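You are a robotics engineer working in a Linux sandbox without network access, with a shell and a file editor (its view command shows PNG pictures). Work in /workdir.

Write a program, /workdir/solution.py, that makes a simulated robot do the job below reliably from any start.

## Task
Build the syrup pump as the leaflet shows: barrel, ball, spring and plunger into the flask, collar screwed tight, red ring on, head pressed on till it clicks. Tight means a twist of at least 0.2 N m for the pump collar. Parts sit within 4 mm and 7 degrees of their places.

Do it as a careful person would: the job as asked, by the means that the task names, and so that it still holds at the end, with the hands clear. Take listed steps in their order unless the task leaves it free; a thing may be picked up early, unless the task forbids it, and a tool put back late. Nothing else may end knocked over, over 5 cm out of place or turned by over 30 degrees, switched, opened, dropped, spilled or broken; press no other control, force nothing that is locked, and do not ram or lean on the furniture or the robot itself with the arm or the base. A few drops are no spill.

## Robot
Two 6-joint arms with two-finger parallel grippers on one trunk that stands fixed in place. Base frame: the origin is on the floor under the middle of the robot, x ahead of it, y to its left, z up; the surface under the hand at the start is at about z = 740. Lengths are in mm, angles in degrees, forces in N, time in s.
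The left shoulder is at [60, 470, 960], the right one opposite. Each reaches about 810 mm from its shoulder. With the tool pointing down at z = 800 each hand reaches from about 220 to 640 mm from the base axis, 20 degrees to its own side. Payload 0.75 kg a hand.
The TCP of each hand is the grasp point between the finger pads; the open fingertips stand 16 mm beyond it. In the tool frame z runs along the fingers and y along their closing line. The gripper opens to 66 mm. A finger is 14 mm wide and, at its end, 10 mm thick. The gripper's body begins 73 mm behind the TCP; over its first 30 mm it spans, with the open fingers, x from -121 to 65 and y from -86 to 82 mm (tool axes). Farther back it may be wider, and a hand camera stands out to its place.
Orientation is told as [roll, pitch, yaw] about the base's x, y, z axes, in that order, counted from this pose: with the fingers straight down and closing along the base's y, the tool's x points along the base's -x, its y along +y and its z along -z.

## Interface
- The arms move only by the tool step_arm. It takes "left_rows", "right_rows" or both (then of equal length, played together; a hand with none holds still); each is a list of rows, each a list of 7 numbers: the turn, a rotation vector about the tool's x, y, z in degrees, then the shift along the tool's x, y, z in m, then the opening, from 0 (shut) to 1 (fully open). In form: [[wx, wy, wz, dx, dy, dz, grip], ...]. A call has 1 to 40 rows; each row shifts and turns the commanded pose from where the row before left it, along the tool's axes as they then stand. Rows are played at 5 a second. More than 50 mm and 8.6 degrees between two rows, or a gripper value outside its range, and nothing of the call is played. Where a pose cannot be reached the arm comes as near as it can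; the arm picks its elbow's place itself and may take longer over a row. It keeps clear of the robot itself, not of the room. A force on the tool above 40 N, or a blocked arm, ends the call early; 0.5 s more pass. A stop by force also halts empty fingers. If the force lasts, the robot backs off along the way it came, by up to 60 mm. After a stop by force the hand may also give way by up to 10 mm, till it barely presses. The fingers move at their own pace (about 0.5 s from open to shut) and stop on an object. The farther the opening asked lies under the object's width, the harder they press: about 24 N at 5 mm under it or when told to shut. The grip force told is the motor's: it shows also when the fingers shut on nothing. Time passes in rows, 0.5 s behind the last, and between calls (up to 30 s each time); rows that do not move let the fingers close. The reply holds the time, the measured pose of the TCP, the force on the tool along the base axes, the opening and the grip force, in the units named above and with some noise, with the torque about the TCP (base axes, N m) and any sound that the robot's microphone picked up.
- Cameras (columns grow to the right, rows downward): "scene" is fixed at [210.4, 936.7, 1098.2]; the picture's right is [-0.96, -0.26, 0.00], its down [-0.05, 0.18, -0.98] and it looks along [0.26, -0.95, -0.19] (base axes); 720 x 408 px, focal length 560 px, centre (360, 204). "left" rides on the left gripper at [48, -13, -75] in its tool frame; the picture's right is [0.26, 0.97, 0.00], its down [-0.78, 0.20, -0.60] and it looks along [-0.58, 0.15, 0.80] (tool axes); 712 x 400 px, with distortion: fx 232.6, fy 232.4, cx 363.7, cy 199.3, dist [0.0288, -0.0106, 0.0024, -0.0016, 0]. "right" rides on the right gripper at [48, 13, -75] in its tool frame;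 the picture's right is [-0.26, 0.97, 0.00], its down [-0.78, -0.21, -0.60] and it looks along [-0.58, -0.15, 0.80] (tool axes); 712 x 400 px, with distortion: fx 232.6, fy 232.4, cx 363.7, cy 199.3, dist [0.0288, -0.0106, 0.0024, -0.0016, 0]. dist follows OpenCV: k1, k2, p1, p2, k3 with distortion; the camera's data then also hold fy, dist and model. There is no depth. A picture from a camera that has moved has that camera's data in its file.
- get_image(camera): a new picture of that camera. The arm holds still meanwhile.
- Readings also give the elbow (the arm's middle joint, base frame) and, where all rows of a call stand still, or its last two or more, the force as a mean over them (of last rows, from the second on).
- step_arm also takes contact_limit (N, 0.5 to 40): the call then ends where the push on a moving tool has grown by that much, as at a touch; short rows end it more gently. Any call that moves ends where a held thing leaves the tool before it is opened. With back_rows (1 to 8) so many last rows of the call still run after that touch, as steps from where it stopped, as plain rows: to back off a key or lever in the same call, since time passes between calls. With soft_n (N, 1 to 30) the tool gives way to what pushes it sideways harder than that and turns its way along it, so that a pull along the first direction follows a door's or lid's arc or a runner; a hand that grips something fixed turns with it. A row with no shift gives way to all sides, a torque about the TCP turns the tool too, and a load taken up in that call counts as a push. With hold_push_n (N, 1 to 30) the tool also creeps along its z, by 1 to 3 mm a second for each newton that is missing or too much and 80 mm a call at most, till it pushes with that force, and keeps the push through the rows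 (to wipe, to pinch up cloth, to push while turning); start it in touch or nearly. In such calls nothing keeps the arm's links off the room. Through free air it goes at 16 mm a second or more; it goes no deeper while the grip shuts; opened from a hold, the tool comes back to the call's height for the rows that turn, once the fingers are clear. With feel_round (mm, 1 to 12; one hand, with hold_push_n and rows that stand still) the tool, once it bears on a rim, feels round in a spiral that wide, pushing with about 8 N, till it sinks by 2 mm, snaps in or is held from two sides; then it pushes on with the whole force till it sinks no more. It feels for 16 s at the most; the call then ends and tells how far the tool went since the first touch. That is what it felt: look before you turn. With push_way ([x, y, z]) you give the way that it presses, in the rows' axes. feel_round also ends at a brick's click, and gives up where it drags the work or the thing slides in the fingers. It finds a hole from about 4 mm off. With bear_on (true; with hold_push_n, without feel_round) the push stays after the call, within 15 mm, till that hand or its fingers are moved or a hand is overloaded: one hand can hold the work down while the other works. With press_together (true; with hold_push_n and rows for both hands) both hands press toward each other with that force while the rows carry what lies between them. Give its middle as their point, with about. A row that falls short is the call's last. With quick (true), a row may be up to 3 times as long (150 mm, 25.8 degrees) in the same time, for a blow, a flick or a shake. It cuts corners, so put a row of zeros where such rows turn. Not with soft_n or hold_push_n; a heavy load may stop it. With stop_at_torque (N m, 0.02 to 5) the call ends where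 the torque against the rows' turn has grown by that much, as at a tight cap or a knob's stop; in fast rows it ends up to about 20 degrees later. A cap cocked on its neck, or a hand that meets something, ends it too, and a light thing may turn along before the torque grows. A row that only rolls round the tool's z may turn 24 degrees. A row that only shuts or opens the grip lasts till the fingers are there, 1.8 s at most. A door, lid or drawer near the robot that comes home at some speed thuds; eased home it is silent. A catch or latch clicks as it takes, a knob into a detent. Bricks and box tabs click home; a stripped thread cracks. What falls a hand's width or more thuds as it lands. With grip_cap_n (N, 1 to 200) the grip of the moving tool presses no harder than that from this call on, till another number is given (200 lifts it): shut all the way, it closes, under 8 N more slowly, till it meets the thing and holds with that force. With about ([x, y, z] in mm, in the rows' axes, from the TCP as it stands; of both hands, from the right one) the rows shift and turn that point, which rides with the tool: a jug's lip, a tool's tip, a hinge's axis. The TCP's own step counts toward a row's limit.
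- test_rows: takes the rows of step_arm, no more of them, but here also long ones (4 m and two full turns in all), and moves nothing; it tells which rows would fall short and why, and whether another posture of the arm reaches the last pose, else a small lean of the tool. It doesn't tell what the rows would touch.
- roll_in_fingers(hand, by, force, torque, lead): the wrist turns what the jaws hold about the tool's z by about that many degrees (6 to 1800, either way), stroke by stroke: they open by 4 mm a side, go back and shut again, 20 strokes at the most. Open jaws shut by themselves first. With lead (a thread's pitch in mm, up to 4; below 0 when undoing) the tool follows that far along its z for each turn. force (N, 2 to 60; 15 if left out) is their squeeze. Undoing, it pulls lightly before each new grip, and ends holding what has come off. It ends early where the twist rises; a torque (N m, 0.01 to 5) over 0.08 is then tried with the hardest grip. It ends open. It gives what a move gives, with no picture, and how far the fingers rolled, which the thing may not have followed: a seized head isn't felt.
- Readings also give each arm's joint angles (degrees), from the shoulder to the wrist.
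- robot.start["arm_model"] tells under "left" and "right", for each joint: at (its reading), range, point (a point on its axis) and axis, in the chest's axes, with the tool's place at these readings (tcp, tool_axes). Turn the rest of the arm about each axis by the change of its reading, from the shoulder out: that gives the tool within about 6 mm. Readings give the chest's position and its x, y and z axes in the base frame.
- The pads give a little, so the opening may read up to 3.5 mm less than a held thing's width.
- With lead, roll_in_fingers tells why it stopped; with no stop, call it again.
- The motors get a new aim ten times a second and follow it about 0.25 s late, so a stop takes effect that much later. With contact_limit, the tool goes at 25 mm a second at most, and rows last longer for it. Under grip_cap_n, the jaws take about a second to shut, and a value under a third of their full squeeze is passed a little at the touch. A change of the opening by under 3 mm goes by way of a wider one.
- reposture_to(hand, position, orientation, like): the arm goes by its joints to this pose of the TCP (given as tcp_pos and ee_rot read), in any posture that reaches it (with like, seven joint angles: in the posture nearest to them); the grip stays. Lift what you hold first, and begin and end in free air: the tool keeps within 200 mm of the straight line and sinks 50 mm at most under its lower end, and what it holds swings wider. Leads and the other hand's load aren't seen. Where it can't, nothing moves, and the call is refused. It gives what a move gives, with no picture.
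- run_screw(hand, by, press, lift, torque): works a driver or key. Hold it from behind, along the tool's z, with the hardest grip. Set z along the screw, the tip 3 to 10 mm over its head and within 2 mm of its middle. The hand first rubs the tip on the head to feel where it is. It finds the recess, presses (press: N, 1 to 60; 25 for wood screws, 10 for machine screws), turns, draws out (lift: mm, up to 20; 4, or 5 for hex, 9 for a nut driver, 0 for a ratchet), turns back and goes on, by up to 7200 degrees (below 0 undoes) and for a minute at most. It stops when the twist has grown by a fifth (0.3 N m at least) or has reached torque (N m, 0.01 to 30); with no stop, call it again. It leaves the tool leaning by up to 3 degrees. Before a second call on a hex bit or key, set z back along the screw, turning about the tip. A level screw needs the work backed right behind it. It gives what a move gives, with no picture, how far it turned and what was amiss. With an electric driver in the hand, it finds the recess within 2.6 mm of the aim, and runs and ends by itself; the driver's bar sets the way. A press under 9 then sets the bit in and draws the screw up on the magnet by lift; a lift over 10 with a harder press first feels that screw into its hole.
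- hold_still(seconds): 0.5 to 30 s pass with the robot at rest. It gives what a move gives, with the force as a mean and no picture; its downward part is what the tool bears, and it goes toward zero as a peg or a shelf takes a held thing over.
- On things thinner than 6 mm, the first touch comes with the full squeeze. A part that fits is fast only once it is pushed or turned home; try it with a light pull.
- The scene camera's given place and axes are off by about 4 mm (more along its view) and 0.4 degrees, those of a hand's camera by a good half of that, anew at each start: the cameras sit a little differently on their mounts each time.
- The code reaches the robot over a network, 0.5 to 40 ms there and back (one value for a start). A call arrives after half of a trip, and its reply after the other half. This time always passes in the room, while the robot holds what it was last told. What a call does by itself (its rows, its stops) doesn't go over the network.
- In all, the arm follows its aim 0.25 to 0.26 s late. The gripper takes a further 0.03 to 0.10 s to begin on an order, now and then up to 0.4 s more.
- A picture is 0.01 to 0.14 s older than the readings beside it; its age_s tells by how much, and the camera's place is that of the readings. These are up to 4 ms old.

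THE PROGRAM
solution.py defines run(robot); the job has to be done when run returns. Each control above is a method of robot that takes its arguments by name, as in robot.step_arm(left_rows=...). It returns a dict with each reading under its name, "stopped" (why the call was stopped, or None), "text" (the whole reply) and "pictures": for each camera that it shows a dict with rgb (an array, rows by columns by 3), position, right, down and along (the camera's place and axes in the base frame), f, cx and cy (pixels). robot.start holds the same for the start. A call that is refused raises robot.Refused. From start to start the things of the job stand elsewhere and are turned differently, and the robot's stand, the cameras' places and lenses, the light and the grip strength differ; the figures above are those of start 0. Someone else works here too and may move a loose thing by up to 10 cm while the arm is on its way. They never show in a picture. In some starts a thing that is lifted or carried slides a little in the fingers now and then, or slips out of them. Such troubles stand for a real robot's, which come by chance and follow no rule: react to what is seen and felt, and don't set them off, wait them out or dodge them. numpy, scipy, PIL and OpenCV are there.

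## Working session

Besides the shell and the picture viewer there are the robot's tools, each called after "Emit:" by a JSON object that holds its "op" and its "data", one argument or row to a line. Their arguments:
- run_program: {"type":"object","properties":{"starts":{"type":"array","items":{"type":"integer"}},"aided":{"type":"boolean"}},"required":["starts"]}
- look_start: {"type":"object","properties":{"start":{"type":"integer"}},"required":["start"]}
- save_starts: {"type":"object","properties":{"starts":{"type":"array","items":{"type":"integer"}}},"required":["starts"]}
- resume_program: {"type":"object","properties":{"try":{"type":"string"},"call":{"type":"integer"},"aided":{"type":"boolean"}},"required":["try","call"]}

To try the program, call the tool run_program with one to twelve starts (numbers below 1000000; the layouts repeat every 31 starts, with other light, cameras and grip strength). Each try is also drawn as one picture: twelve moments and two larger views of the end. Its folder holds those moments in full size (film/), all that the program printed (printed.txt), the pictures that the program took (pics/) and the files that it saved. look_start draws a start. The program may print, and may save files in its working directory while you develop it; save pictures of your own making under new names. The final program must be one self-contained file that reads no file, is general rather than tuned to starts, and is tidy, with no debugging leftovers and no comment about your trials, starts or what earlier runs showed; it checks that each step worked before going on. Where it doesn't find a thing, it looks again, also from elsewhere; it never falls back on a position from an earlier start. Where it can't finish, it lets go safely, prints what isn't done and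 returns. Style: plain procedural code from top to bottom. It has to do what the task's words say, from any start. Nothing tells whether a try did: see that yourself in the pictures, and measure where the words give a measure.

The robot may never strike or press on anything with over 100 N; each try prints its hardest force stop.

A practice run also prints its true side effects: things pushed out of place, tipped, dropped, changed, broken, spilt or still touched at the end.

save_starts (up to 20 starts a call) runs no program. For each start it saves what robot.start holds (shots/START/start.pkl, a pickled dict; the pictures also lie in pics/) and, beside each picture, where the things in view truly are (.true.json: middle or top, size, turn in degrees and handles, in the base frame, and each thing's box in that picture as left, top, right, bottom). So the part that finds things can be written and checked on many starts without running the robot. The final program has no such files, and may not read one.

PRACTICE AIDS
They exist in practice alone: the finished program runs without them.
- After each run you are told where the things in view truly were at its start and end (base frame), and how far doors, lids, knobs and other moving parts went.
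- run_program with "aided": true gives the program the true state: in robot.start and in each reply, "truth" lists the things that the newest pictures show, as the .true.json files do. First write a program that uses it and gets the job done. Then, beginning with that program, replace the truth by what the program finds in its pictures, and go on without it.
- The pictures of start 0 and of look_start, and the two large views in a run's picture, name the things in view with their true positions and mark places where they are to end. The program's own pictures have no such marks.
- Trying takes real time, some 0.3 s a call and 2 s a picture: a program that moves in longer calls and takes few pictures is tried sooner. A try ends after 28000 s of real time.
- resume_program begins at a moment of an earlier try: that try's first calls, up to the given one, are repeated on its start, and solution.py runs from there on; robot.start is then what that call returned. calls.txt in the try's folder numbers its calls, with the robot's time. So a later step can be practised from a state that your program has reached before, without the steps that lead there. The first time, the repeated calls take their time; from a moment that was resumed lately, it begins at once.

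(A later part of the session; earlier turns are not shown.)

```bash
cd /workdir && cat src/66_search.py src/70_handle.py
```

```text
# ---------------------------------------------------------------- looking round

LOOKOUTS = {"left": [[70, -3, 121, -42, 52, 99], [55, 32, 59, 8, 95, 40], [63, 36, 50, 0, 80, 60],
                     [54, 45, 39, -15, 71, 28], [42, 3, 110, 43, 49, -58], [2, 6, 107, 46, 63, -73],
                     [22, -2, 105, 8, 71, -84], [40, 5, 106, -27, 45, -24]],
            "right": [[60, -25, 134, -40, 62, 18], [36, 16, 91, 17, 52, 76], [57, 33, 63, -24, 82, 91],
                      [57, 51, 31, -25, 78, 61], [46, 41, 37, 3, 98, 7], [42, 29, 67, -16, 106, -69],
                      [25, 6, 109, 52, 41, -45], [22, 4, 107, 31, 39, -20]]}
OTHER_LOOKOUTS = ([7, -9, 0, 0, 0, 0], [-7, -9, 0, 0, 0, 0])
LABEL_ARC = 91


def tour(hand, offset):
    """Views of the table from the hand's lookouts, with this offset to the joints."""
    arm, views = STATE[hand], []
    if not arm["holds"]:
        set_grip(hand, 0)
    for q in np.add(LOOKOUTS[hand], offset, dtype=float):
        if is_clear(hand, [q], arm["width"], standing_solids(), load_of(hand), 15, 15):
            travel(hand, q)
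            views.append(look(hand))
    return views


def survey(offset):
    views = []
    for hand in HANDS:
        park(OTHER[hand])
        views += tour(hand, offset)
    park("right")
    return views


def views_round(place, radius, height):
    """Views of a place from those sides that the nearer arm can reach."""
    hand = min(HANDS, key=lambda hand: np.linalg.norm(place - shoulder(hand)))
    park(OTHER[hand])
    set_grip(hand, FULL_OPEN)
    inward = bearing(shoulder(hand) - place)
    views = [look_from(hand, place + radius * heading(inward + angle) + height * UP, place)
             for angle in (-150, -95, -35, 35, 95, 150)]
    return [view for view in views if view]


def on_floor(name, pose):
    """The pose made upright if it nearly is, and set on the floor if it is near to it."""
    axis = pose[1][:, 2]
    upright = UP if axis[2] > 0 else -UP
    if angle_between(axis, upright) < 7:
        pose = nudged(pose, np.r_[0, 0, 0, np.degrees(np.cross(axis, upright))], HEIGHT[name] / 2)
    gap = floor_distance(carry(pose, SURFACE[name])).min()
    return moved(pose, -gap * UP) if gap < 20 else pose


def first_look():
    """Calibrates arms and cameras, and finds the board, the leaflet, the flask and the parts."""
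    views, open_fingers = [], {hand: [make_view(hand, STATE[hand]["first picture"])] for hand in HANDS}
    for hand in HANDS:
        park(hand)
        renew_command(hand)
    for hand in HANDS:
        views += tour(hand, 0)
        for width in (30, FULL_OPEN):
            set_grip(hand, width)
            open_fingers[hand].append(look(hand))
        calibrate_mount(hand, open_fingers[hand])
        park(hand)
    for offset in (None,) + OTHER_LOOKOUTS:
        views += survey(offset) if offset else []
        if calibrate_joints(views):
            STATE["leaflet"], flask = find_leaflet(views), find_flask(views, SEARCH_CENTRE, SEARCH_REACH)
            if STATE["leaflet"] is not None and flask is not None:
                break
    else:
        raise Hopeless("the board, the leaflet or the flask is not to be seen")
    STATE["things"]["flask"] = flask, np.eye(3)
    for name in ("ring", "ball", "collar", "head", "barrel", "plunger", "spring"):
        pose = find_part(name, views, SEARCH_CENTRE, SEARCH_REACH)
        if pose is not None:
            STATE["things"][name] = on_floor(name, pose)


def search(name):
    """Looks for a part round the place where it was last, then all over the table, then behind the flask."""
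    near = np.array([135.0, 135.0, 0.0])
    for where in ("last place", 0, "flask", *OTHER_LOOKOUTS):
        if where == "last place" and name not in STATE["last place"]:
            continue
        if where in ("last place", "flask"):
            centre = STATE["last place"][name] if where == "last place" else STATE["things"]["flask"][0]
            centre = np.r_[centre[:2], TABLE_Z]
            views, reach = views_round(centre, 120, 250), near
        else:
            views, centre, reach = survey(where), SEARCH_CENTRE, SEARCH_REACH + [30, 60, 0]
        pose = find_part(name, views, centre, reach) if views else None
        if pose is not None:
            STATE["things"][name] = on_floor(name, pose)
            return
    raise Hopeless(f"the {name} is not to be found")


def lose_sight_of(name, place):
    STATE["things"].pop(name, None)
    STATE["last place"][name] = place


def sight_part(name, views):
    """Fits a loose part and its neighbours to close views. Returns the part's pose as these views have it."""
    things = STATE["things"]
    guesses = [(0.03, things[name])] + [(0, pose) for pose in variations(name, things[name])]
    score, credit, pose = best_fit(name, guesses, views, 14, 3.5)
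    if pose is None or score - credit + 0.4 * (appearance(name, pose, views) - 0.4) < LIKELY:
        STATE["ruled_out"].append((name, middle_of(name, things[name])))
        lose_sight_of(name, middle_of(name, things[name]))
        raise Trouble(f"the {name} is not where it was")
    things[name] = on_floor(name, pose)
    for other in set(things) - {name, "flask", *STATE["built"]}:
        if gap_to(solids_of(other, things[other]), carry(pose, SURFACE[name][::20]), 0, 50) < 50:
            score, _, fitted = best_fit(other, [(0, things[other])], views, 6, 3.5)
            if score > 1.5 * LIKELY:
                things[other] = on_floor(other, fitted)
    if gap_to(pump_solids(), carry(pose, SURFACE[name][::20]), 0, 50) < 50:
        score, shift = best_shift(views, pump_solids(), shifts_within((6, 6, 0), 1), 2, toll=0.005)
        if score > LIKELY:
            shift_thing("flask", shift)
    return moved(things[name], (middle_of(name, pose) - middle_of(name, things[name])) * [1, 1, name != "spring"])


def sight_load(hand, views, swung=False):
    """Fits the held part's pose in the hand to these views, if swung whichever way it points. Returns its likeness."""
    arm = STATE[hand]
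    name, (height, width) = arm["holds"], arm["pinch"]
    if not grips(hand, width):
        raise Trouble(f"the {hand} hand is empty")
    own = [{**{key: view[key] for key in ("hand", "rgb", "width", "lens")}, "pose": camera_in_tool(hand), "load": [],
            "white": table_colour(view)} for view in views]
    start, slack, spread = arm["in_hand"], (10, 0, 10), [1.5, 0.7, 1.5, 1, 3, 1]
    leans = range(-180, 180, 6) if swung else range(-54, 55, 3)
    spins = range(0, 360, 20) if swung and name == "head" else [0]
    if name == "ball":
        slack, spread, leans = (5, 0, 0), [1.5, 0.7, 0.01, 0.01, 0.01, 0.01], [0]
    elif name == "spring":
        spread, leans = [0.2, 0.2, 0.01, 0.01, 0.01, 0.01], [0]
        if abs(start[1][2, 2]) < 0.5:
            start, slack = along_coils(start, own), (3, 0, 0)
    tries = []
    for lean, spin in [(lean, spin) for lean in leans for spin in spins]:
        pose = nudged((start[0], start[1] @ about_z(spin)), [0, 0, 0, 0, lean, 0], height)
        score, shift = best_shift(own, solids_of(name, pose), shifts_within(slack, 1 + swung), 2.5, toll=0.006)
        tries.append((score - (0 if swung else 0.002 if name == "barrel" else 0.005) * abs(lean), moved(pose, shift)))
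    pose = best_of(tries)[0][1]
    x = fit_pose(own, lambda x: solids_of(name, nudged(pose, x, height)), spread, (4, 3, 2, 1.5), looseness=0.1)[0]
    arm["in_hand"] = nudged(pose, x, height)
    for view in views:
        view["load"] = solids_of(name, arm["in_hand"])
        view.pop("free", None)
    return likeness(name, arm["in_hand"], own, ())


def sight_pump(views):
    """Moves the pump to where these views show its top, and finds how its stem leans. Returns whether they show it."""
    things, loose = STATE["things"], unchecked_solids()
    shift = best_shift(views, pump_solids(), shifts_within((14, 14, 4), 2), 3.5, loose, 0.002)[1]
    top = [(profile, moved(pose, shift)) for profile, pose in pump_solids(but=("flask",)) or pump_solids()]
    hiding = [(profile, moved(pose, shift)) for profile, pose in loose + pump_solids()[:bool(STATE["built"])]]
    x = fit_pose(views, lambda x: [(profile, moved(pose, x)) for profile, pose in top], [2, 2, 2], (5, 3, 2, 1.5, 1.5),
                 None, hiding, 0.1)[0]
    if best_shift(views, [(profile, moved(pose, x)) for profile, pose in top], np.zeros((1, 3)), 1.2, hiding)[0] < 0.16:
        return False
    shift_thing("flask", shift + x)
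    if "plunger" in STATE["built"] and "head" not in things.keys() & {*STATE["built"], *STATE["unchecked"]}:
        stem = things["plunger"]
        x = fit_pose(views, lambda x: solids_of("plunger", nudged(stem, np.r_[x, 0], 0)), [0.5, 0.5, 1, 2, 2],
                     (4, 3, 2, 1.5), None, in_front_of("plunger"), 0.1)[0]
        things["plunger"] = nudged(stem, np.r_[x, 0], 0)
    return True


def misses_pump(view):
    """Whether the view ought to show the pump and doesn't."""
    return len(edges_seen(view, pump_solids(), unchecked_solids(), 5)[0]) > 35 \
        and best_shift([view], pump_solids(), shifts_within((8, 8, 0), 2), 2.5, unchecked_solids())[0] < 0.11


def seek_pump():
    """Looks for the flask all over the table; if it has been moved, the step in hand has to begin anew."""
    STATE["label"] = None
    for offset in OTHER_LOOKOUTS:
        place = find_flask(survey(offset), SEARCH_CENTRE, SEARCH_REACH + [30, 60, 0])
        if place is not None:
            shift = place - STATE["things"]["flask"][0]
            shift_thing("flask", shift)
            if np.linalg.norm(shift) > 12:
                raise Trouble("the flask was not where it had been")
            return
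    raise Hopeless("the flask is not to be found")


def look_at_pump(tool):
    """Has two looks at the pump from near this pose of the left hand; seeks the pump anew if it isn't there."""
    things = STATE["things"]
    wanted = [name for name in STATE["built"] + STATE["unchecked"] if name in things] or ["flask"]
    views = two_looks("left", tool, [solid for name in wanted for solid in solids_of(name, things[name])],
                      standing_solids(but=wanted))
    if STATE["left"]["holds"] and sight_load("left", views) < LIKELY:
        sight_load("left", views, True)
        STATE["probes"] = np.inf
        raise Trouble(f"the {STATE['left']['holds']} has swung round in the fingers")
    if not sight_pump(views) or misses_pump(views[-1]):
        seek_pump()
        raise Trouble("the pump could not be made out")
    return views


def sight_on_pump(name, views):
    """Fits a part that should be on the pump. Returns whether the views show it, and its pose."""
    def fits(heights, reach):
        tries = []
        for guess in [on_pump(height, angle) for height in heights for angle in range(0, 360, 10 if name == "head" else 360)]:
            score, shift = best_shift(views, solids_of(name, guess), shifts_within(reach, 1.5), 3, in_front_of(name), 0.002)
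            tries.append((score, moved(guess, shift)))
        return [refine(name, pose, views) for _, pose in best_of(tries, 2)]

    higher = np.arange(150 if name == "spring" else SEAT[name] + 9, ENTRY[name] + 12, 24)
    seated = [] if name == "spring" else fits([SEAT[name], SEAT[name] + UNFASTENED.get(name, 1)], (3, 3, 2))
    score, pose = best_of([(1.2 * score, pose) for score, pose in seated] + fits(higher, (3, 3, 12)))[0]
    return score > 1.1 * LIKELY, pose


def bore_colours(view):
    """In a view straight down the barrel, whether its middle is blue, and how light it is at the least round that."""
    barrel = solids_of("barrel", STATE["things"]["barrel"])
    shift = best_shift([view], barrel, shifts_within((4, 4, 0), 0.25), 1.2, in_front_of("barrel"))[1]
    rings = carry(moved(on_pump(90), shift), np.linspace(0.5, 9.5, 19)[:, None, None] * circle(36))
    red, _, blue = np.moveaxis(sample(blur(whitened(view), 0.5), project(view, rings)), -1, 0)
    grey = red[14:][(blue[14:] < 1.3 * red[14:] + 0.02) & (red[14:] > 0)]
    return blue[3:9].mean() > 1.3 * red[3:9].mean() + 0.005, np.percentile(grey, 15) if len(grey) else 0


def is_in_bore(name):
    """Looks down the barrel: the ball shows blue, and the spring's coils hide the dark floor round the ball."""
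    mouth = on_pump(ENTRY[name])[0]
    for view in filter(None, (look_from("left", mouth + height * UP, mouth) for height in (110, 135, 160))):
        blue, floor = bore_colours(view)
        if name == "ball":
            STATE["bare floor"] = floor
        if blue and (name == "ball" or floor > (1.25 if STATE["slipped"] else 1.03) * STATE["bare floor"]):
            return True
    return False


def label_votes(view):
    """For each heading round the flask, how much this view speaks for (above 0) or against the label's brown band."""
    flask = STATE["things"]["flask"]
    flask = moved(flask, best_shift([view], solids_of("flask", flask), shifts_within((6, 6, 0), 0.5), 1.5, toll=0.004)[1])
    points = carry(flask, 47.5 * circle(360) + np.arange(68, 90, 3)[:, None, None] * UP)
    pixels = project(view, points)
    red, _, blue = np.moveaxis(sample(blur(whitened(view), 0.7), pixels), -1, 0)
    brown = np.clip((((red - blue) / (red + blue + 0.05)).max(0) - 0.09) / 0.05, -1, 1)
    facing = (unit(view["pose"][0] - points[3]) * circle(360)).sum(1)
    return brown * np.maximum(facing - facing.max() / 4, 0) * (sample(free_of_fingers(view), pixels) > 0.99).all(0)


def find_label():
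    """The heading of the flask's label."""
    middle = on_pump(78)[0]
    set_grip("left", FULL_OPEN)
    votes, side = np.zeros(360), bearing(shoulder("left") - middle)
    for _ in range(7):
        eyes = [middle + radius * heading(side + aside) + height * UP
                for aside in (0, 20, -20, 40, -40, 60, -60, 85, -85) for radius, height in ((170, 150), (130, 170), (100, 190))]
        view = next(filter(None, (look_from("left", eye, middle) for eye in eyes)), None)
        if view:
            votes += label_votes(view)
        within = LABEL_ARC * ndimage.uniform_filter1d(votes, LABEL_ARC, mode="wrap")
        label = (within + 0.01 * ndimage.gaussian_filter1d(within, 30, mode="wrap")).argmax()
        if within[label] > 5 and abs(wrap(label - side)) < 15:
            return label
        side = label
    raise Trouble("the label is not to be seen")


# ---------------------------------------------------------------- taking and setting down

def squared_up(in_hand, height):
    """The part's pose in the hand once the fingers have centred it between them."""
    axis = in_hand[1][:, 2]
    pose = nudged(in_hand, np.r_[0, 0, 0, np.degrees(np.cross(axis, unit(axis * [1, 0, 1])))], height)
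    return moved(pose, -carry(pose, (0, 0, height)) * [0, 1, 0])


def shove(name, detour):
    """Shoves a part that can't be gripped where it lies, or the flask that is in the way."""
    shoved, shift, hand, tool = choose_shove(name, detour)
    park(OTHER[hand])
    reach_in(hand, tool, 0)
    shift_thing(shoved, shift)
    move_straight(hand, moved(tool, shift + 7 * unit(shift)), 2)
    move_straight(hand, moved(tool, shift), 2)
    back_off(hand)


def take(name, detour):
    """Has a close look at the part and picks it up, with whichever hand does it better."""
    things = STATE["things"]
    grip = choose_grip(name, things[name], detour)
    if grip is None:
        sight_part(name, views_round(middle_of(name, things[name]), 70, 160))
        grip = choose_grip(name, things[name], detour)
    for _ in range(3):
        if grip is None and is_over_pump(middle_of(name, things[name])):
            STATE["unchecked"] = [name]
            raise Trouble(f"the {name} can't be taken off the pump")
        if grip is None:
            return shove(name, detour)
        hand, looked_from = grip["hand"], grip["tool"]
        park(OTHER[hand])
        set_grip(hand, FULL_OPEN)
        views = two_looks(hand, moved(looked_from, 45 * UP), solids_of(name, things[name]), standing_solids(but=(name,)))
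        if misses_pump(views[-1]):
            seek_pump()
        pose = sight_part(name, views)
        grip = choose_grip(name, things[name], detour, grip)
        if grip and grip["hand"] == hand and np.linalg.norm(grip["tool"][0] - looked_from[0]) < 30 \
                and np.trace(grip["tool"][1].T @ looked_from[1]) > 2.6:
            break
    else:
        raise Trouble(f"the looks at the {name} do not agree")
    arm, (height, width) = STATE[hand], grip["pinch"]
    reach_in(hand, moved(grip["tool"], np.maximum(pose[0] - things[name][0], [-np.inf, -np.inf, -2])), grip["opening"])
    in_hand = squared_up(relative(tool_pose(hand), pose), height)
    set_grip(hand, 0)
    if not grips(hand, width):
        set_grip(hand, grip["opening"])
        back_off(hand)
        if not is_over_pump(middle_of(name, pose)):
            lose_sight_of(name, middle_of(name, pose))
        raise Trouble(f"the fingers missed the {name}")
    del things[name]
    STATE["ruled_out"].clear()
    arm.update(holds=name, in_hand=in_hand, pinch=grip["pinch"])
    move_straight(hand, moved(tool_pose(hand), 22 * UP), 4)
    back_off(hand)
    sight_load(hand, [look(hand)])


def let_go(hand, pose):
    """Opens the fingers on a part that is to stay at this pose, and backs off."""
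    arm = STATE[hand]
    STATE["things"][arm["holds"]], arm["holds"] = pose, None
    set_grip(hand, arm["pinch"][1] + 12)
    back_off(hand)


def put_down(hand):
    """Sets the held part down where the left hand can take it well."""
    arm = STATE[hand]
    park(OTHER[hand])
    name, (pose, in_hand) = arm["holds"], choose_place(hand)
    hold_as(hand, in_hand)
    travel(hand, joints_for(hand, *tool_for(moved(pose, 25 * UP), in_hand)))
    sight_load(hand, [look(hand)])
    if np.trace(arm["in_hand"][1].T @ in_hand[1]) < 2.95:
        raise Trouble(f"the {name} has turned in the fingers")
    tool = tool_for(pose, arm["in_hand"])
    move_straight(hand, moved(tool, 7 * UP), 4)
    settle(hand, moved(tool, 7 * UP), level=1.5, height=2, tries=3)
    for depth in (2, 5, 8, 11):
        move_straight(hand, moved(tool, -depth * UP), 1.2)
        if tool_pose(hand)[0][2] > tool[0][2] - depth + 2.5:
            break
    play(hand, [bearing_down(hand, arm["q"], 0)])
    if not grips(hand, arm["pinch"][1]) or tool_pose(hand)[0][2] > tool[0][2] + 7:
        raise Trouble(f"the {name} did not come down on the table")
    let_go(hand, pose)


def hold_as(hand, in_hand):
    """Takes another of the poses that come to the same for the held part."""
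    arm = STATE[hand]
    pinched = carry(arm["in_hand"], (0, 0, arm["pinch"][0]))
    arm["in_hand"], arm["pinch"] = in_hand, ((pinched - in_hand[0]) @ in_hand[1][:, 2], arm["pinch"][1])


def regain():
    """After a mishap: notes what has left the fingers, and takes both hands into free air."""
    for hand in HANDS:
        arm = STATE[hand]
        name = arm["holds"]
        if name and not grips(hand, arm["pinch"][1]):
            print(f"the {name} has slipped out of the fingers")
            place, arm["holds"] = middle_of(name, chain(tool_pose(hand), arm["in_hand"])), None
            lose_sight_of(name, place)
            if is_over_pump(place):
                STATE["things"][name], STATE["unchecked"], STATE["slipped"] = on_pump(SEAT[name]), [name], True
        if not arm["holds"] and arm["grip"] == 0:
            set_grip(hand, arm["width"] + 14)
        try:
            back_off(hand)
        except Trouble as trouble:
            print(trouble)
```

```bash
cd /workdir && cat src/80_build.py && cat src/10_core.py
```

```text
# ---------------------------------------------------------------- building the pump

ORDER = ("barrel", "ball", "spring", "plunger", "collar", "ring", "head")
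PITCH = 4.0

# The narrow passes on a part's way down: the height on the part that leads, and the height on the pump that it meets.
PASSES = {"barrel": ((0, 150), (64, 150)), "ball": (), "spring": ((0, 153),), "plunger": ((0, 153),),
          "collar": ((17, None), (0, 153)), "ring": ((0, None),), "head": ((0, None),)}

# Offsets for one try after another, along and across the camera's line of sight, as shares of a part's play.
PROBES = np.array([[0, 0, 0], [0.4, 0, 0], [1, 0, 0], [-1, 0, 0], [0, 1, 0], [0, -1, 0]])


def centre_line(height):
    """The point at this height on the line that the next part has to follow."""
    point = on_pump(height)[0]
    if "plunger" not in STATE["built"]:
        return point
    foot, axes = STATE["things"]["plunger"]
    return foot + axes[:, 2] * (point[2] - foot[2]) / axes[2, 2]


def put_on(name, plan):
    """Lowers the part in the left hand into or onto the pump, and lets go of it there."""
    arm = STATE["left"]
    _, in_hand, angle, _ = plan
    hold_as("left", in_hand)
    park("right")
    look_at_pump(tool_for(on_pump(ENTRY[name] + 18, angle), in_hand))
    end = let_go_height(name, arm["in_hand"], arm["pinch"][1])
    if end is None or abs(lean_of(arm["in_hand"]) - lean_of(in_hand)) > 6 \
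            or reachable("left", tool_for(on_pump(ENTRY[name] + 12, angle), arm["in_hand"])) is None:
        raise Trouble(f"the {name} has shifted in the fingers")
    deep_enough = end + 3.5 if name == "spring" else max(end + 5, LET_GO[name][1] + 3)
    line_of_sight = tool_for(on_pump(0, angle), in_hand)[1] @ (PAD - LEFT_CAMERA_PLACE)
    aside = about_z(bearing(line_of_sight)) @ PROBES[STATE["probes"]] * (3 if name == "spring" else 1.8)

    def lower(height, lead, step, offset=0.0):
        """Brings the part's lower end to this height, with the point lead above it on the centre line."""
        tool = tool_for((centre_line(height + lead) + offset - lead * UP, about_z(angle)), arm["in_hand"])
        move_straight("left", tool, step)
        return tool

    def is_above(height):
        return chain(tool_pose("left"), arm["in_hand"])[0][2] > on_pump(height)[0][2]

    def gets_past(height, lead):
        """Lines the part up over a narrow pass and takes it through, at a second push if need be."""
        settle("left", lower(height + 3.5, lead, 3, aside), carry(arm["in_hand"], (0, 0, lead)), 0.6)
        for more in (0, 3):
            lower(max(height - 8, end) - more, lead, 1.5, aside)
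            if not is_above(max(height - 4.4, deep_enough)):
                return True
        return False

    travel("left", joints_for("left", *tool_for((centre_line(ENTRY[name] + 14), about_z(angle)), arm["in_hand"])))
    stem_top = STATE["things"]["plunger"][0][2] + HEIGHT["plunger"] - on_pump(0)[0][2] if "plunger" in STATE["built"] else 0
    passed = all(gets_past((height or stem_top) - lead, lead) for lead, height in PASSES[name])
    if passed:
        if name == "ball":
            settle("left", lower(end + 2, 6, 3), middle_of(name, arm["in_hand"]), 0.8)
        lower(end, 0, 2.5)
        view = look("left")
        sight_load("left", [view])
        passed = STATE["probes"] > 1 or not misses_pump(view)
    if not passed or is_above(deep_enough) or not grips("left", arm["pinch"][1]):
        STATE["probes"] += 1
        if grips("left", arm["pinch"][1]):
            rise = ENTRY[name] + 14 - (chain(tool_pose("left"), arm["in_hand"])[0] - on_pump(0)[0])[2]
            move_straight("left", moved(tool_pose("left"), rise * UP), 3)
        raise Trouble(f"the {name} did not go on")
    STATE["unchecked"], STATE["slipped"] = [name], False
    held = chain(tool_pose("left"), arm["in_hand"])
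    let_go("left", on_pump(end, bearing(held[1][:, 0])) if name in UNFASTENED else on_pump(SEAT[name]))


def is_seated(name, pose):
    """Whether a part at this pose stands upright and at its height, and meets the pump in the middle."""
    entry = min(ENTRY[name] - SEAT[name], HEIGHT[name])
    off = carry(pose, (0, 0, entry)) - on_pump(SEAT[name] + entry)[0]
    return -4 < off[2] < UNFASTENED.get(name, 0) + 4.5 and np.hypot(*off[:2]) < 4 and angle_between(pose[1][:, 2], UP) < 10


def stands_over_pump(name):
    """Poses of the left hand from which to check a part on the pump: where it is, if that is near, and straight above."""
    here, over = moved(tool_pose("left"), 5 * UP), on_pump(SEAT[name] + HEIGHT[name] + 50)[0]
    tools = [(over, about_z(angle) @ about_y(180 - lean)) for lean in (0, 20, -20) for angle in range(0, 360, 30)]
    above = min(tools, key=lambda tool: posture_cost(joints_for("left", *tool)))
    return [here, above] if np.linalg.norm(here[0] - over) < 110 else [above]


def is_on(name):
    """Looks whether the part that was let go over the pump has got where it should. If not, notes where it is."""
    park("right")
    set_grip("left", FULL_OPEN)
    seen, pose = name in ("ball", "spring") and is_in_bore(name), on_pump(SEAT[name])
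    for tool in [] if seen or name == "ball" else stands_over_pump(name):
        seen, pose = sight_on_pump(name, look_at_pump(tool))
        if seen and is_seated(name, pose):
            break
    STATE["unchecked"], seat = [], on_pump(SEAT[name])[0]
    if not seen:
        lose_sight_of(name, seat)
        return False
    if not is_seated(name, pose):
        STATE["things"][name] = pose
        return False
    STATE["things"][name] = on_pump(SEAT[name] + (pose[0] - seat)[2] * (name in UNFASTENED), bearing(pose[1][:, 0]))
    return True


def add_part(name):
    """Gets the part onto the pump, starting over from wherever a mishap leaves it."""
    detour = 6.0
    for _ in range(24):
        try:
            hand = next((hand for hand in HANDS if STATE[hand]["holds"]), None)
            plan = hand == "left" and STATE["probes"] < len(PROBES) \
                and way_onto_pump(name, STATE[hand]["in_hand"], STATE[hand]["pinch"][1], 2)
            if plan:
                put_on(name, plan)
            elif hand:
                put_down(hand)
                detour += 6
            elif STATE["unchecked"]:
                if is_on(name):
                    STATE["built"].append(name)
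                    if name in ("ball", "spring"):
                        del STATE["things"][name]
                    return
                print(f"the {name} is not in its place")
            elif name in STATE["things"]:
                STATE["probes"] = 0
                take(name, detour)
            else:
                search(name)
        except Trouble as trouble:
            print(trouble)
            regain()
    raise Hopeless(f"the {name} could not be put on")


def plan_stroke(name, wanted):
    """The best stroke that turns a part on the pump toward the angle wanted: the tool's first pose and the angle."""
    pose, way = STATE["things"][name], 1 if wanted > 0 else -1
    pinched, steps = pose[0] + {"collar": 14, "head": 22}[name] * UP, int(np.ceil(abs(wanted) / 10))
    strokes = []
    for lean in (0, 7, -7, 14, -14, 24, -24):
        frames = [about_z(way * angle) @ about_y(180 - lean) for angle in range(0, 360, 10)]
        tools = [(pinched - 9 * axes[:, 2], axes) for axes in frames]
        postures = [reachable("left", tool, 3) for tool in tools] * 2
        for first in range(36):
            if postures[first] is None or name == "head" and abs(frames[first][:, 1] @ pose[1][:, 0]) > 0.6:
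                continue
            last = first
            while last - first < steps and postures[last + 1] is not None and abs(postures[last + 1] - postures[last]).max() < 30:
                last += 1
            cost = 10 * (1 - (last - first) / max(steps, 1)) + abs(lean) / 5 + posture_cost(postures[first]) / 3
            strokes.append((cost, tools[first], postures[first:last + 1]))
    for _, tool, path in cheapest_first(strokes)[:30]:
        if is_clear("left", path[::3], FULL_OPEN, standing_solids(but=(name,)), None, 2, 2) \
                and way_out("left", tool, FULL_OPEN, standing_solids())[0] > 2:
            return tool, way * min(abs(wanted), 10 * (len(path) - 1))
    raise Trouble(f"the {name} is out of reach for turning")


def sight_for_turning(name, wanted):
    """Looks at the part on the pump from where the hand will grip it. Returns how high it is above its seat."""
    tool = plan_stroke(name, wanted)[0]
    park("right")
    set_grip("left", FULL_OPEN)
    STATE["built"].remove(name)
    STATE["unchecked"] = [name]
    try:
        seen, pose = sight_on_pump(name, look_at_pump(moved(tool, way_out("left", tool, FULL_OPEN, standing_solids())[1])))
    finally:
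        STATE["built"].append(name)
        STATE["unchecked"] = []
    if not seen:
        raise Trouble(f"the {name} is not to be seen on the pump")
    STATE["things"][name] = middle_of(name, pose) - HEIGHT[name] / 2 * UP, about_z(bearing(pose[1][:, 0]))
    return STATE["things"][name][0][2] - on_pump(SEAT[name])[0][2]


def grip_for_turning(name, tool):
    reach_in("left", tool, FULL_OPEN)
    set_grip("left", 0)
    if not grips("left", PINCHES[name][0][1]):
        set_grip("left", FULL_OPEN)
        raise Trouble(f"the fingers missed the {name}")


def release():
    play("left", [bearing_down("left", STATE["left"]["q"], 0)])
    set_grip("left", FULL_OPEN)
    back_off("left")


def turn_on_pump(name, wanted):
    """Grips a part on the pump and turns it toward the angle wanted. Returns whether it got there in this stroke."""
    tool, angle = plan_stroke(name, wanted)
    grip_for_turning(name, tool)
    tool, pose = tool_pose("left"), STATE["things"][name]
    path = [spun(tool, pose[0], a) for a in np.linspace(0, angle, int(abs(angle) / 6) + 2)[1:]]
    if follow("left", [joints_for("left", *tool) for tool in path]):
        raise Trouble(f"the hand was stopped while it turned the {name}")
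    STATE["things"][name] = spun(pose, pose[0], angle)
    return angle == wanted


def screw_stroke(press, idle):
    """Turns the collar on by one stroke. Returns the twist that it took beyond the idle torque at the hardest."""
    tool, span = plan_stroke("collar", -330)
    grip_for_turning("collar", tool)
    tool = np.r_[tool[0][:2], tool_pose("left")[0][2]], tool[1]
    angle, twists = 0, [0.0] * 4
    while angle >= span and twists[-1] < 0.36 and min(twists[-3:]) < 0.28 and min(twists[-6:]) < 0.14:
        pose = moved(spun(tool, STATE["things"]["collar"][0], angle), PITCH * angle / 360 * UP)
        if play("left", [bearing_down("left", joints_for("left", *pose), press)] * (1 if angle else 2)):
            raise Trouble("the hand was stopped while it turned the collar")
        torque = STATE["reply"]["left_torque"][2]
        if angle and len(idle) < 25:
            idle.append(torque)
        twists.append(torque - np.median(idle) if len(idle) > 5 else 0)
        angle -= 3 if twists[-1] > 0.09 else 10
    release()
    return max(twists)


def tighten():
    """Screws the collar down till it is on its seat and has taken a firm twist."""
    idle, twist, press = [], 0.0, 6.0
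    for _ in range(24):
        try:
            high = sight_for_turning("collar", -330)
            if twist > 0.26 and high < 2.5:
                return
            if twist > 0.26:
                print("the collar binds above its seat")
                turn_on_pump("collar", 120)
                release()
                twist = 0.0
            else:
                press = min(press + 3 * (twist > 0.12), 15)
                twist = screw_stroke(press, idle)
        except Trouble as trouble:
            print(trouble)
            regain()
    raise Hopeless("the collar could not be screwed tight")


def press_home():
    """Presses the gripped head down, harder and harder, till it clicks."""
    tool = tool_pose("left")
    for force in range(4, 23, 3):
        here = np.r_[tool[0][:2], tool_pose("left")[0][2]], tool[1]
        if play("left", [bearing_down("left", joints_for("left", *here), force)] * 2):
            raise Trouble("the hand was stopped while it pressed the head")
        if STATE["reply"].get("heard"):
            play("left", [bearing_down("left", STATE["left"]["q"], force)] * 2)
            return True
    return False


def finish_head():
    """Turns the spout over the label and presses the head on till it clicks."""
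    presses, clicked, STATE["label"] = 0, False, None
    for _ in range(12):
        try:
            if STATE["label"] is None:
                STATE["label"] = find_label()
            high = sight_for_turning("head", wrap(STATE["label"] - bearing(STATE["things"]["head"][1][:, 0])))
            off = wrap(STATE["label"] - bearing(STATE["things"]["head"][1][:, 0]))
            if abs(off) < 3.5 and high < 2 and (clicked or presses > 1):
                return
            if turn_on_pump("head", off) and not (clicked and high < 2):
                clicked, presses = press_home() or clicked, presses + 1
            release()
        except Trouble as trouble:
            print(trouble)
            regain()
    raise Hopeless("the head could not be pressed home with its spout over the label")


def stand_down():
    """Sets down what is still held and takes both hands clear."""
    for hand in HANDS:
        for _ in range(3):
            try:
                if STATE[hand]["holds"]:
                    put_down(hand)
                travel(hand, REST)
                break
            except Trouble as trouble:
                print(trouble)
                regain()


def run(robot):
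    begin(robot)
    done = []
    try:
        first_look()
        for name in ORDER:
            add_part(name)
            if name == "collar":
                tighten()
            if name == "head":
                finish_head()
            done.append(name)
            print(f"the {name} is in place")
    except (Trouble, Hopeless, robot.Refused) as trouble:
        print(f"Not done: {', '.join(name for name in ORDER if name not in done)}, because {trouble}")
        regain()
    stand_down()
"""Builds the syrup pump: barrel, ball, spring, plunger, collar, ring and head go onto the flask.

Lengths are in mm, angles in degrees. A pose is a pair (place, axes) in the base frame.
"""
import cv2
import numpy as np
from scipy import ndimage
from scipy.spatial.transform import Rotation

HANDS = ("left", "right")
SIDE = {"left": 1, "right": -1}
OTHER = {"left": "right", "right": "left"}
UP = np.array([0.0, 0.0, 1.0])
TABLE_Z, BOARD_Z = 740.0, 748.0
FULL_OPEN = 66.0

STATE = {}


class Trouble(Exception):
    """A step did not work out; it can be tried again."""


class Hopeless(Exception):
    """The job can't be finished."""


# ---------------------------------------------------------------- geometry

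def unit(v):
    v = np.asarray(v, float)
    return v / (np.linalg.norm(v, axis=-1, keepdims=True) + 1e-12)


def turn(vector):
    return Rotation.from_rotvec(vector, degrees=True).as_matrix()


def turn_of(axes):
    return Rotation.from_matrix(axes).as_rotvec(degrees=True)


def about_y(angle):
    c, s = np.cos(np.radians(angle)), np.sin(np.radians(angle))
    return np.array([[c, 0, s], [0, 1, 0], [-s, 0, c]])


def about_z(angle):
    c, s = np.cos(np.radians(angle)), np.sin(np.radians(angle))
    return np.array([[c, -s, 0], [s, c, 0], [0, 0, 1]])


def heading(angle):
    return about_z(angle)[:, 0]


def bearing(v):
    return np.degrees(np.arctan2(v[1], v[0]))


def wrap(angle):
    return (angle + 180) % 360 - 180


def angle_between(a, b):
    return np.degrees(np.arccos(np.clip(unit(a) @ unit(b), -1, 1)))


def frame_on(axis):
    """Axes whose z is the given direction."""
    z = unit(axis)
    x = unit(np.cross([0, 1, 0] if abs(z[1]) < 0.9 else [1, 0, 0], z))
    return np.column_stack([x, np.cross(z, x), z])


def circle(count):
    angles = np.linspace(0, 2 * np.pi, count, endpoint=False)
    return np.column_stack([np.cos(angles), np.sin(angles), 0 * angles])


def chain(outer, inner):
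    return outer[0] + outer[1] @ inner[0], outer[1] @ inner[1]


def relative(outer, pose):
    return (pose[0] - outer[0]) @ outer[1], outer[1].T @ pose[1]


def carry(pose, points):
    return pose[0] + np.asarray(points, float) @ pose[1].T


def moved(pose, shift):
    return pose[0] + shift, pose[1]


def spun(pose, point, angle):
    """The pose turned about the upright line through the point."""
    return point + about_z(angle) @ (pose[0] - point), about_z(angle) @ pose[1]


def best_of(entries, count=1):
    """The entries with the highest first values."""
    return sorted(entries, key=lambda entry: -entry[0])[:count]


def cheapest_first(entries):
    return sorted(entries, key=lambda entry: entry[0])


def solve(misfit, x, spread, scale, rounds=4, noise=0.5):
    """Robust least squares. The unknowns are expected at zero, give or take their spread.

    Returns the unknowns, the misfits left and the unknowns' covariance.
    """
    x, spread = np.array(x, float), np.array(spread, float)
    for _ in range(rounds):
        errors = misfit(x)
        slopes = np.array([(misfit(x + 1e-3 * step) - errors) * 1e3 for step in np.eye(len(x))])
        step = np.zeros(len(x))
        for _ in range(4):
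            weighted = slopes / (1 + ((errors + step @ slopes) / scale) ** 2) / noise ** 2
            normal = weighted @ slopes.T + np.diag(spread ** -2)
            step = -np.linalg.solve(normal, weighted @ errors + x / spread ** 2)
        x = x + step
    return x, misfit(x), np.linalg.inv(normal)


# ---------------------------------------------------------------- the arms' kinematics

UPPER_ARM = np.array([59.55, 0.0, 300.0])
FOREARM, WRIST_TO_TCP = 300.0, 199.8
TOOL_DOWN = np.diag([-1.0, 1.0, -1.0])
JOINT_LOW = np.array([-60, -60, 20, -160, 14, -168])
JOINT_HIGH = np.array([130, 69.5, 160, 160, 120, 168])
JOINT_GIVE = np.array([0.6, 0.25, 0.25, 1, 1, 2])  # degrees for each N m


def shoulder(hand):
    return np.array([60.0, 470.0 * SIDE[hand], 960.0])


def links(hand, q):
    """The elbow, the wrist, the tool's axes and the six joint axes."""
    s = SIDE[hand]
    waist = about_z(-s * q[0])
    fore = waist @ about_y(q[1] + q[2])
    rolled = fore @ about_z(-s * q[3])
    tool = rolled @ about_y(q[4]) @ about_z(-s * q[5])
    elbow = shoulder(hand) + waist @ about_y(q[1]) @ UPPER_ARM
    axes = np.array([-s * UP, waist[:, 1], waist[:, 1], -s * fore[:, 2], rolled[:, 1], -s * tool[:, 2]])
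    return elbow, elbow + FOREARM * fore[:, 2], tool, axes


def forward(hand, q):
    _, wrist, tool, _ = links(hand, q)
    return wrist + WRIST_TO_TCP * tool[:, 2], tool


def inverse(hand, place, axes):
    """The joint angles for a pose; out of reach, those of the stretched arm."""
    s = SIDE[hand]
    wrist = place - WRIST_TO_TCP * axes[:, 2] - shoulder(hand)
    upper = np.linalg.norm(UPPER_ARM)
    crook = np.arctan2(UPPER_ARM[0], UPPER_ARM[2])
    bend = np.arccos(np.clip((wrist @ wrist - upper ** 2 - FOREARM ** 2) / (2 * upper * FOREARM), -1, 1))
    lean = np.arctan2(np.hypot(*wrist[:2]), wrist[2])
    lean -= np.arctan2(FOREARM * np.sin(bend), upper + FOREARM * np.cos(bend))
    q = np.degrees([-s * np.arctan2(wrist[1], wrist[0]), lean - crook, bend + crook])
    m = (about_z(-s * q[0]) @ about_y(q[1] + q[2])).T @ axes
    return np.r_[q, np.degrees([-s * np.arctan2(m[1, 2], m[0, 2]), np.arccos(np.clip(m[2, 2], -1, 1)),
                                -s * np.arctan2(m[2, 1], -m[2, 0])])]


def weight_torque(hand, q):
    """The torque of the arm's own weight on each joint, N m."""
    elbow, wrist, tool, axes = links(hand, q)
    base = shoulder(hand)
    points = np.array([base, base, elbow, wrist, wrist, wrist])
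    centres = np.array([(base + elbow) / 2, 0.45 * elbow + 0.55 * wrist, wrist + tool @ [-10, 0, 90]])
    carried = np.array([[0.8, 0.7, 0.9]] * 2 + [[0, 0.7, 0.9]] + [[0, 0, 0.9]] * 3)
    moment = carried @ centres - carried.sum(1)[:, None] * points
    return 0.00981 * (moment[:, 0] * axes[:, 1] - moment[:, 1] * axes[:, 0])


def joint_error(hand, q):
    """What the joints truly stand beyond their readings."""
    arm = STATE[hand]
    return arm["offsets"] + arm["flex"] * (weight_torque(hand, q) - [0, 7, 3.8, 0, 0, 0])


def true_pose(hand, q):
    return forward(hand, q + joint_error(hand, q))


def joints_for(hand, place, axes):
    """The readings at which the tool truly has this pose."""
    q = inverse(hand, place, axes)
    return q - joint_error(hand, q)


def joint_margin(q):
    return min((q - JOINT_LOW).min(), (JOINT_HIGH - q).min())


def sag_and_drag(hand, q):
    """How far each joint hangs beyond its command, and how far friction makes it trail."""
    load = weight_torque(hand, q)
    sag = load * [0, 0.158, 0.145, 0.4, 0.2, 0] - [0, 0, 0, 0, 0.04, 0]
    return sag, np.array([0.29, 0.1 + 0.087 * abs(load[1]), 0.47, 0.2, 0.15, 0.3])


# ---------------------------------------------------------------- moving

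def take_reply(reply):
    STATE["reply"] = reply
    for hand in HANDS:
        axes = Rotation.from_euler("xyz", reply[hand + "_ee_rot"], degrees=True).as_matrix() @ TOOL_DOWN
        STATE[hand]["q"] = inverse(hand, np.array(reply[hand + "_tcp_pos"], float), axes)
        STATE[hand]["width"] = reply[hand + "_grip_width"]
    return reply


def begin(robot):
    STATE.clear()
    STATE.update({"robot": robot, "things": {}, "built": [], "unchecked": [], "ruled_out": [], "last place": {},
                  "board": np.zeros(3), "leaflet": None, "stand margin": 10.0})
    for hand in HANDS:
        STATE[hand] = {"offsets": np.zeros(6), "flex": np.zeros(6), "mount": np.zeros(6), "grip": FULL_OPEN,
                       "holds": None, "rows": 0, "first picture": robot.start["pictures"][hand]}
    take_reply(robot.start)
    for hand in HANDS:
        STATE[hand]["command"] = STATE[hand]["q"].copy()


def tool_pose(hand):
    return true_pose(hand, STATE[hand]["q"])


def play(hand, commands):
    """Sends joint commands, one a row. Returns why the arm was stopped, if it was."""
    arm = STATE[hand]
    rows = []
    place, axes = forward(hand, arm["command"])
    for q in commands:
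        goal, goal_axes = forward(hand, q)
        spin = turn_of(axes.T @ goal_axes)
        count = int(max(np.linalg.norm(goal - place) / 48, np.linalg.norm(spin) / 8.4)) + 1
        for k in range(count):
            shift = (axes @ turn(spin * k / count)).T @ (goal - place) / count / 1000
            rows.append([float(v) for v in (*(spin / count), *shift, arm["grip"] / FULL_OPEN)])
        place, axes = goal, goal_axes
    arm["command"], arm["rows"] = np.array(commands[-1]), arm["rows"] + len(rows)
    for k in range(0, len(rows), 40):
        reply = take_reply(STATE["robot"].step_arm(**{hand + "_rows": rows[k:k + 40]}))
        if reply["stopped"] or "out of reach" in reply["text"]:
            lose_command(hand)
            return reply["stopped"] or "out of reach"
    return None


def lose_command(hand):
    """After a move that the robot steered itself, the command is only known roughly."""
    arm = STATE[hand]
    arm["command"] = arm["q"] - sag_and_drag(hand, arm["q"])[0]
    arm["rows"] = np.inf


def renew_command(hand):
    """In free air, gives the arm an absolute command at the place where it stands: the sum of many rows drifts."""
    arm = STATE[hand]
    command = arm["q"] - sag_and_drag(hand, arm["q"])[0]
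    place, axes = forward(hand, command)
    angles = Rotation.from_matrix(axes @ TOOL_DOWN).as_euler("xyz", degrees=True)
    try:
        take_reply(STATE["robot"].reposture_to(hand=hand, position=place.tolist(), orientation=angles.tolist(),
                                               like=np.insert(command, 2, 0).tolist()))
    except STATE["robot"].Refused:
        return
    arm["command"], arm["rows"] = command, 0


def follow(hand, path):
    """Leads the joints along a list of readings, making up for sag and friction."""
    commands, last, way = [], STATE[hand]["q"].copy(), np.zeros(6)
    for q in path:
        shifted = abs(q - last) > 0.08
        way[shifted] = np.sign(q - last)[shifted]
        last[shifted] = q[shifted]
        sag, drag = sag_and_drag(hand, q)
        commands.append(q - sag + way * drag)
    return play(hand, commands)


def joint_path(hand, start, goal, step=35.0):
    """Readings along a move by the joints, gentle at its ends."""
    rough = [forward(hand, start + (goal - start) * t) for t in np.linspace(0, 1, 7)]
    length = sum(max(np.linalg.norm(b[0] - a[0]) / step, np.linalg.norm(turn_of(a[1].T @ b[1])) / 7)
                 for a, b in zip(rough, rough[1:]))
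    shares = np.cumsum([0.5] + [1.0] * int(length) + [0.5, 0.2])
    return [start + (goal - start) * t for t in shares / shares[-1]]


def straight_path(hand, start, goal, step=10.0):
    """Readings along a straight move between two true poses."""
    spin = turn_of(start[1].T @ goal[1])
    count = int(max(np.linalg.norm(goal[0] - start[0]) / step, np.linalg.norm(spin) / 5)) + 1
    return [joints_for(hand, start[0] + (goal[0] - start[0]) * t, start[1] @ turn(spin * t))
            for t in np.arange(1, count + 1) / count]


def move_straight(hand, pose, step):
    stopped = follow(hand, straight_path(hand, tool_pose(hand), pose, step))
    if stopped:
        raise Trouble(f"the {hand} arm was stopped: {stopped}")


def joint_levers(hand, q, point):
    """How a point that rides with the tool moves for a degree at each joint."""
    here = carry(true_pose(hand, q), point)
    return np.column_stack([(carry(true_pose(hand, q + 0.01 * e), point) - here) * 100 for e in np.eye(6)])


def settle(hand, pose, point=(0, 0, 10), level=0.8, height=1.5, tries=8):
    """Works a point of the tool to where this pose has it, against friction. Returns what is left to go."""
    arm = STATE[hand]
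    goal, aim = joints_for(hand, *pose), carry(pose, point)
    extra, highs = np.zeros(6), []
    for _ in range(tries):
        miss = aim - carry(tool_pose(hand), point)
        highs.append(-miss[2])
        if np.hypot(*miss[:2]) < level and abs(miss[2]) < height or np.linalg.norm(miss) > 12:
            break
        rests_on_something = len(highs) > 3 and highs[-1] > height and abs(highs[-4] - highs[-1]) < 0.4
        if rests_on_something:
            play(hand, [bearing_down(hand, arm["q"], 0)])
            break
        step = np.where(abs(goal - arm["q"]) > [0.35, 0.6, 0.7, 1.2, 1.2, 1.0], goal - arm["q"], 0)
        levers = joint_levers(hand, arm["q"], point)
        weights = np.array([1, 1, 1 if abs(miss[2]) > height else 0.1])
        freedom = np.array([0.15, 0.5 if abs(miss[2]) > height else 0.02, 0.15, 1, 1, 0.01])
        scaled = weights[:, None] * levers * freedom
        step += freedom * np.linalg.solve(scaled.T @ scaled + 0.1 * np.eye(6), scaled.T @ (weights * (miss - levers @ step)))
        way = np.sign(step) * (abs(step) * np.linalg.norm(levers, axis=0) > 0.25) + np.sign(step) * (abs(step) > 0.9)
        way = np.sign(way)
        extra = np.where(way * extra > 0, extra, 0)
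        sag, drag = sag_and_drag(hand, arm["q"])
        wanted = arm["q"] + step
        if play(hand, [np.where(way != 0, wanted - sag + [0.8, 0.8, 0.8, 0.5, 0.5, 0.8] * way * drag + extra, arm["command"])]):
            break
        extra = np.clip(extra + 0.7 * (wanted - arm["q"]) * (way != 0), -0.6, 0.6)
    return aim - carry(tool_pose(hand), point)


def bearing_down(hand, q, force):
    """The command that makes the tool press down with about this force while it stands at these readings."""
    sag, drag = sag_and_drag(hand, q)
    torque = -force * np.degrees(joint_levers(hand, q, (0, 0, 10))[2]) / 1000
    return q - sag + JOINT_GIVE * torque + drag * np.sign(torque) * [0, 1, 1, 0, 0, 0] * min(force / 4, 1)


def set_grip(hand, width):
    arm = STATE[hand]
    arm["grip"] = float(np.clip(width, 0, FULL_OPEN))
    play(hand, [arm["command"]] * 2)
    if arm["grip"] > 0 and abs(arm["width"] - arm["grip"]) > 2:
        play(hand, [arm["command"]] * 2)


def grips(hand, width):
    """Whether the fingers are shut on something of this width."""
    return width - 4.5 < STATE[hand]["width"] < width + 3
```

Emit:
{"op": "save_starts", "data": {
  "starts": [273]
}}

```text
shots/273: start.pkl, pics/000_scene.true.json, pics/000_right.true.json, pics/000_left.true.json
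```

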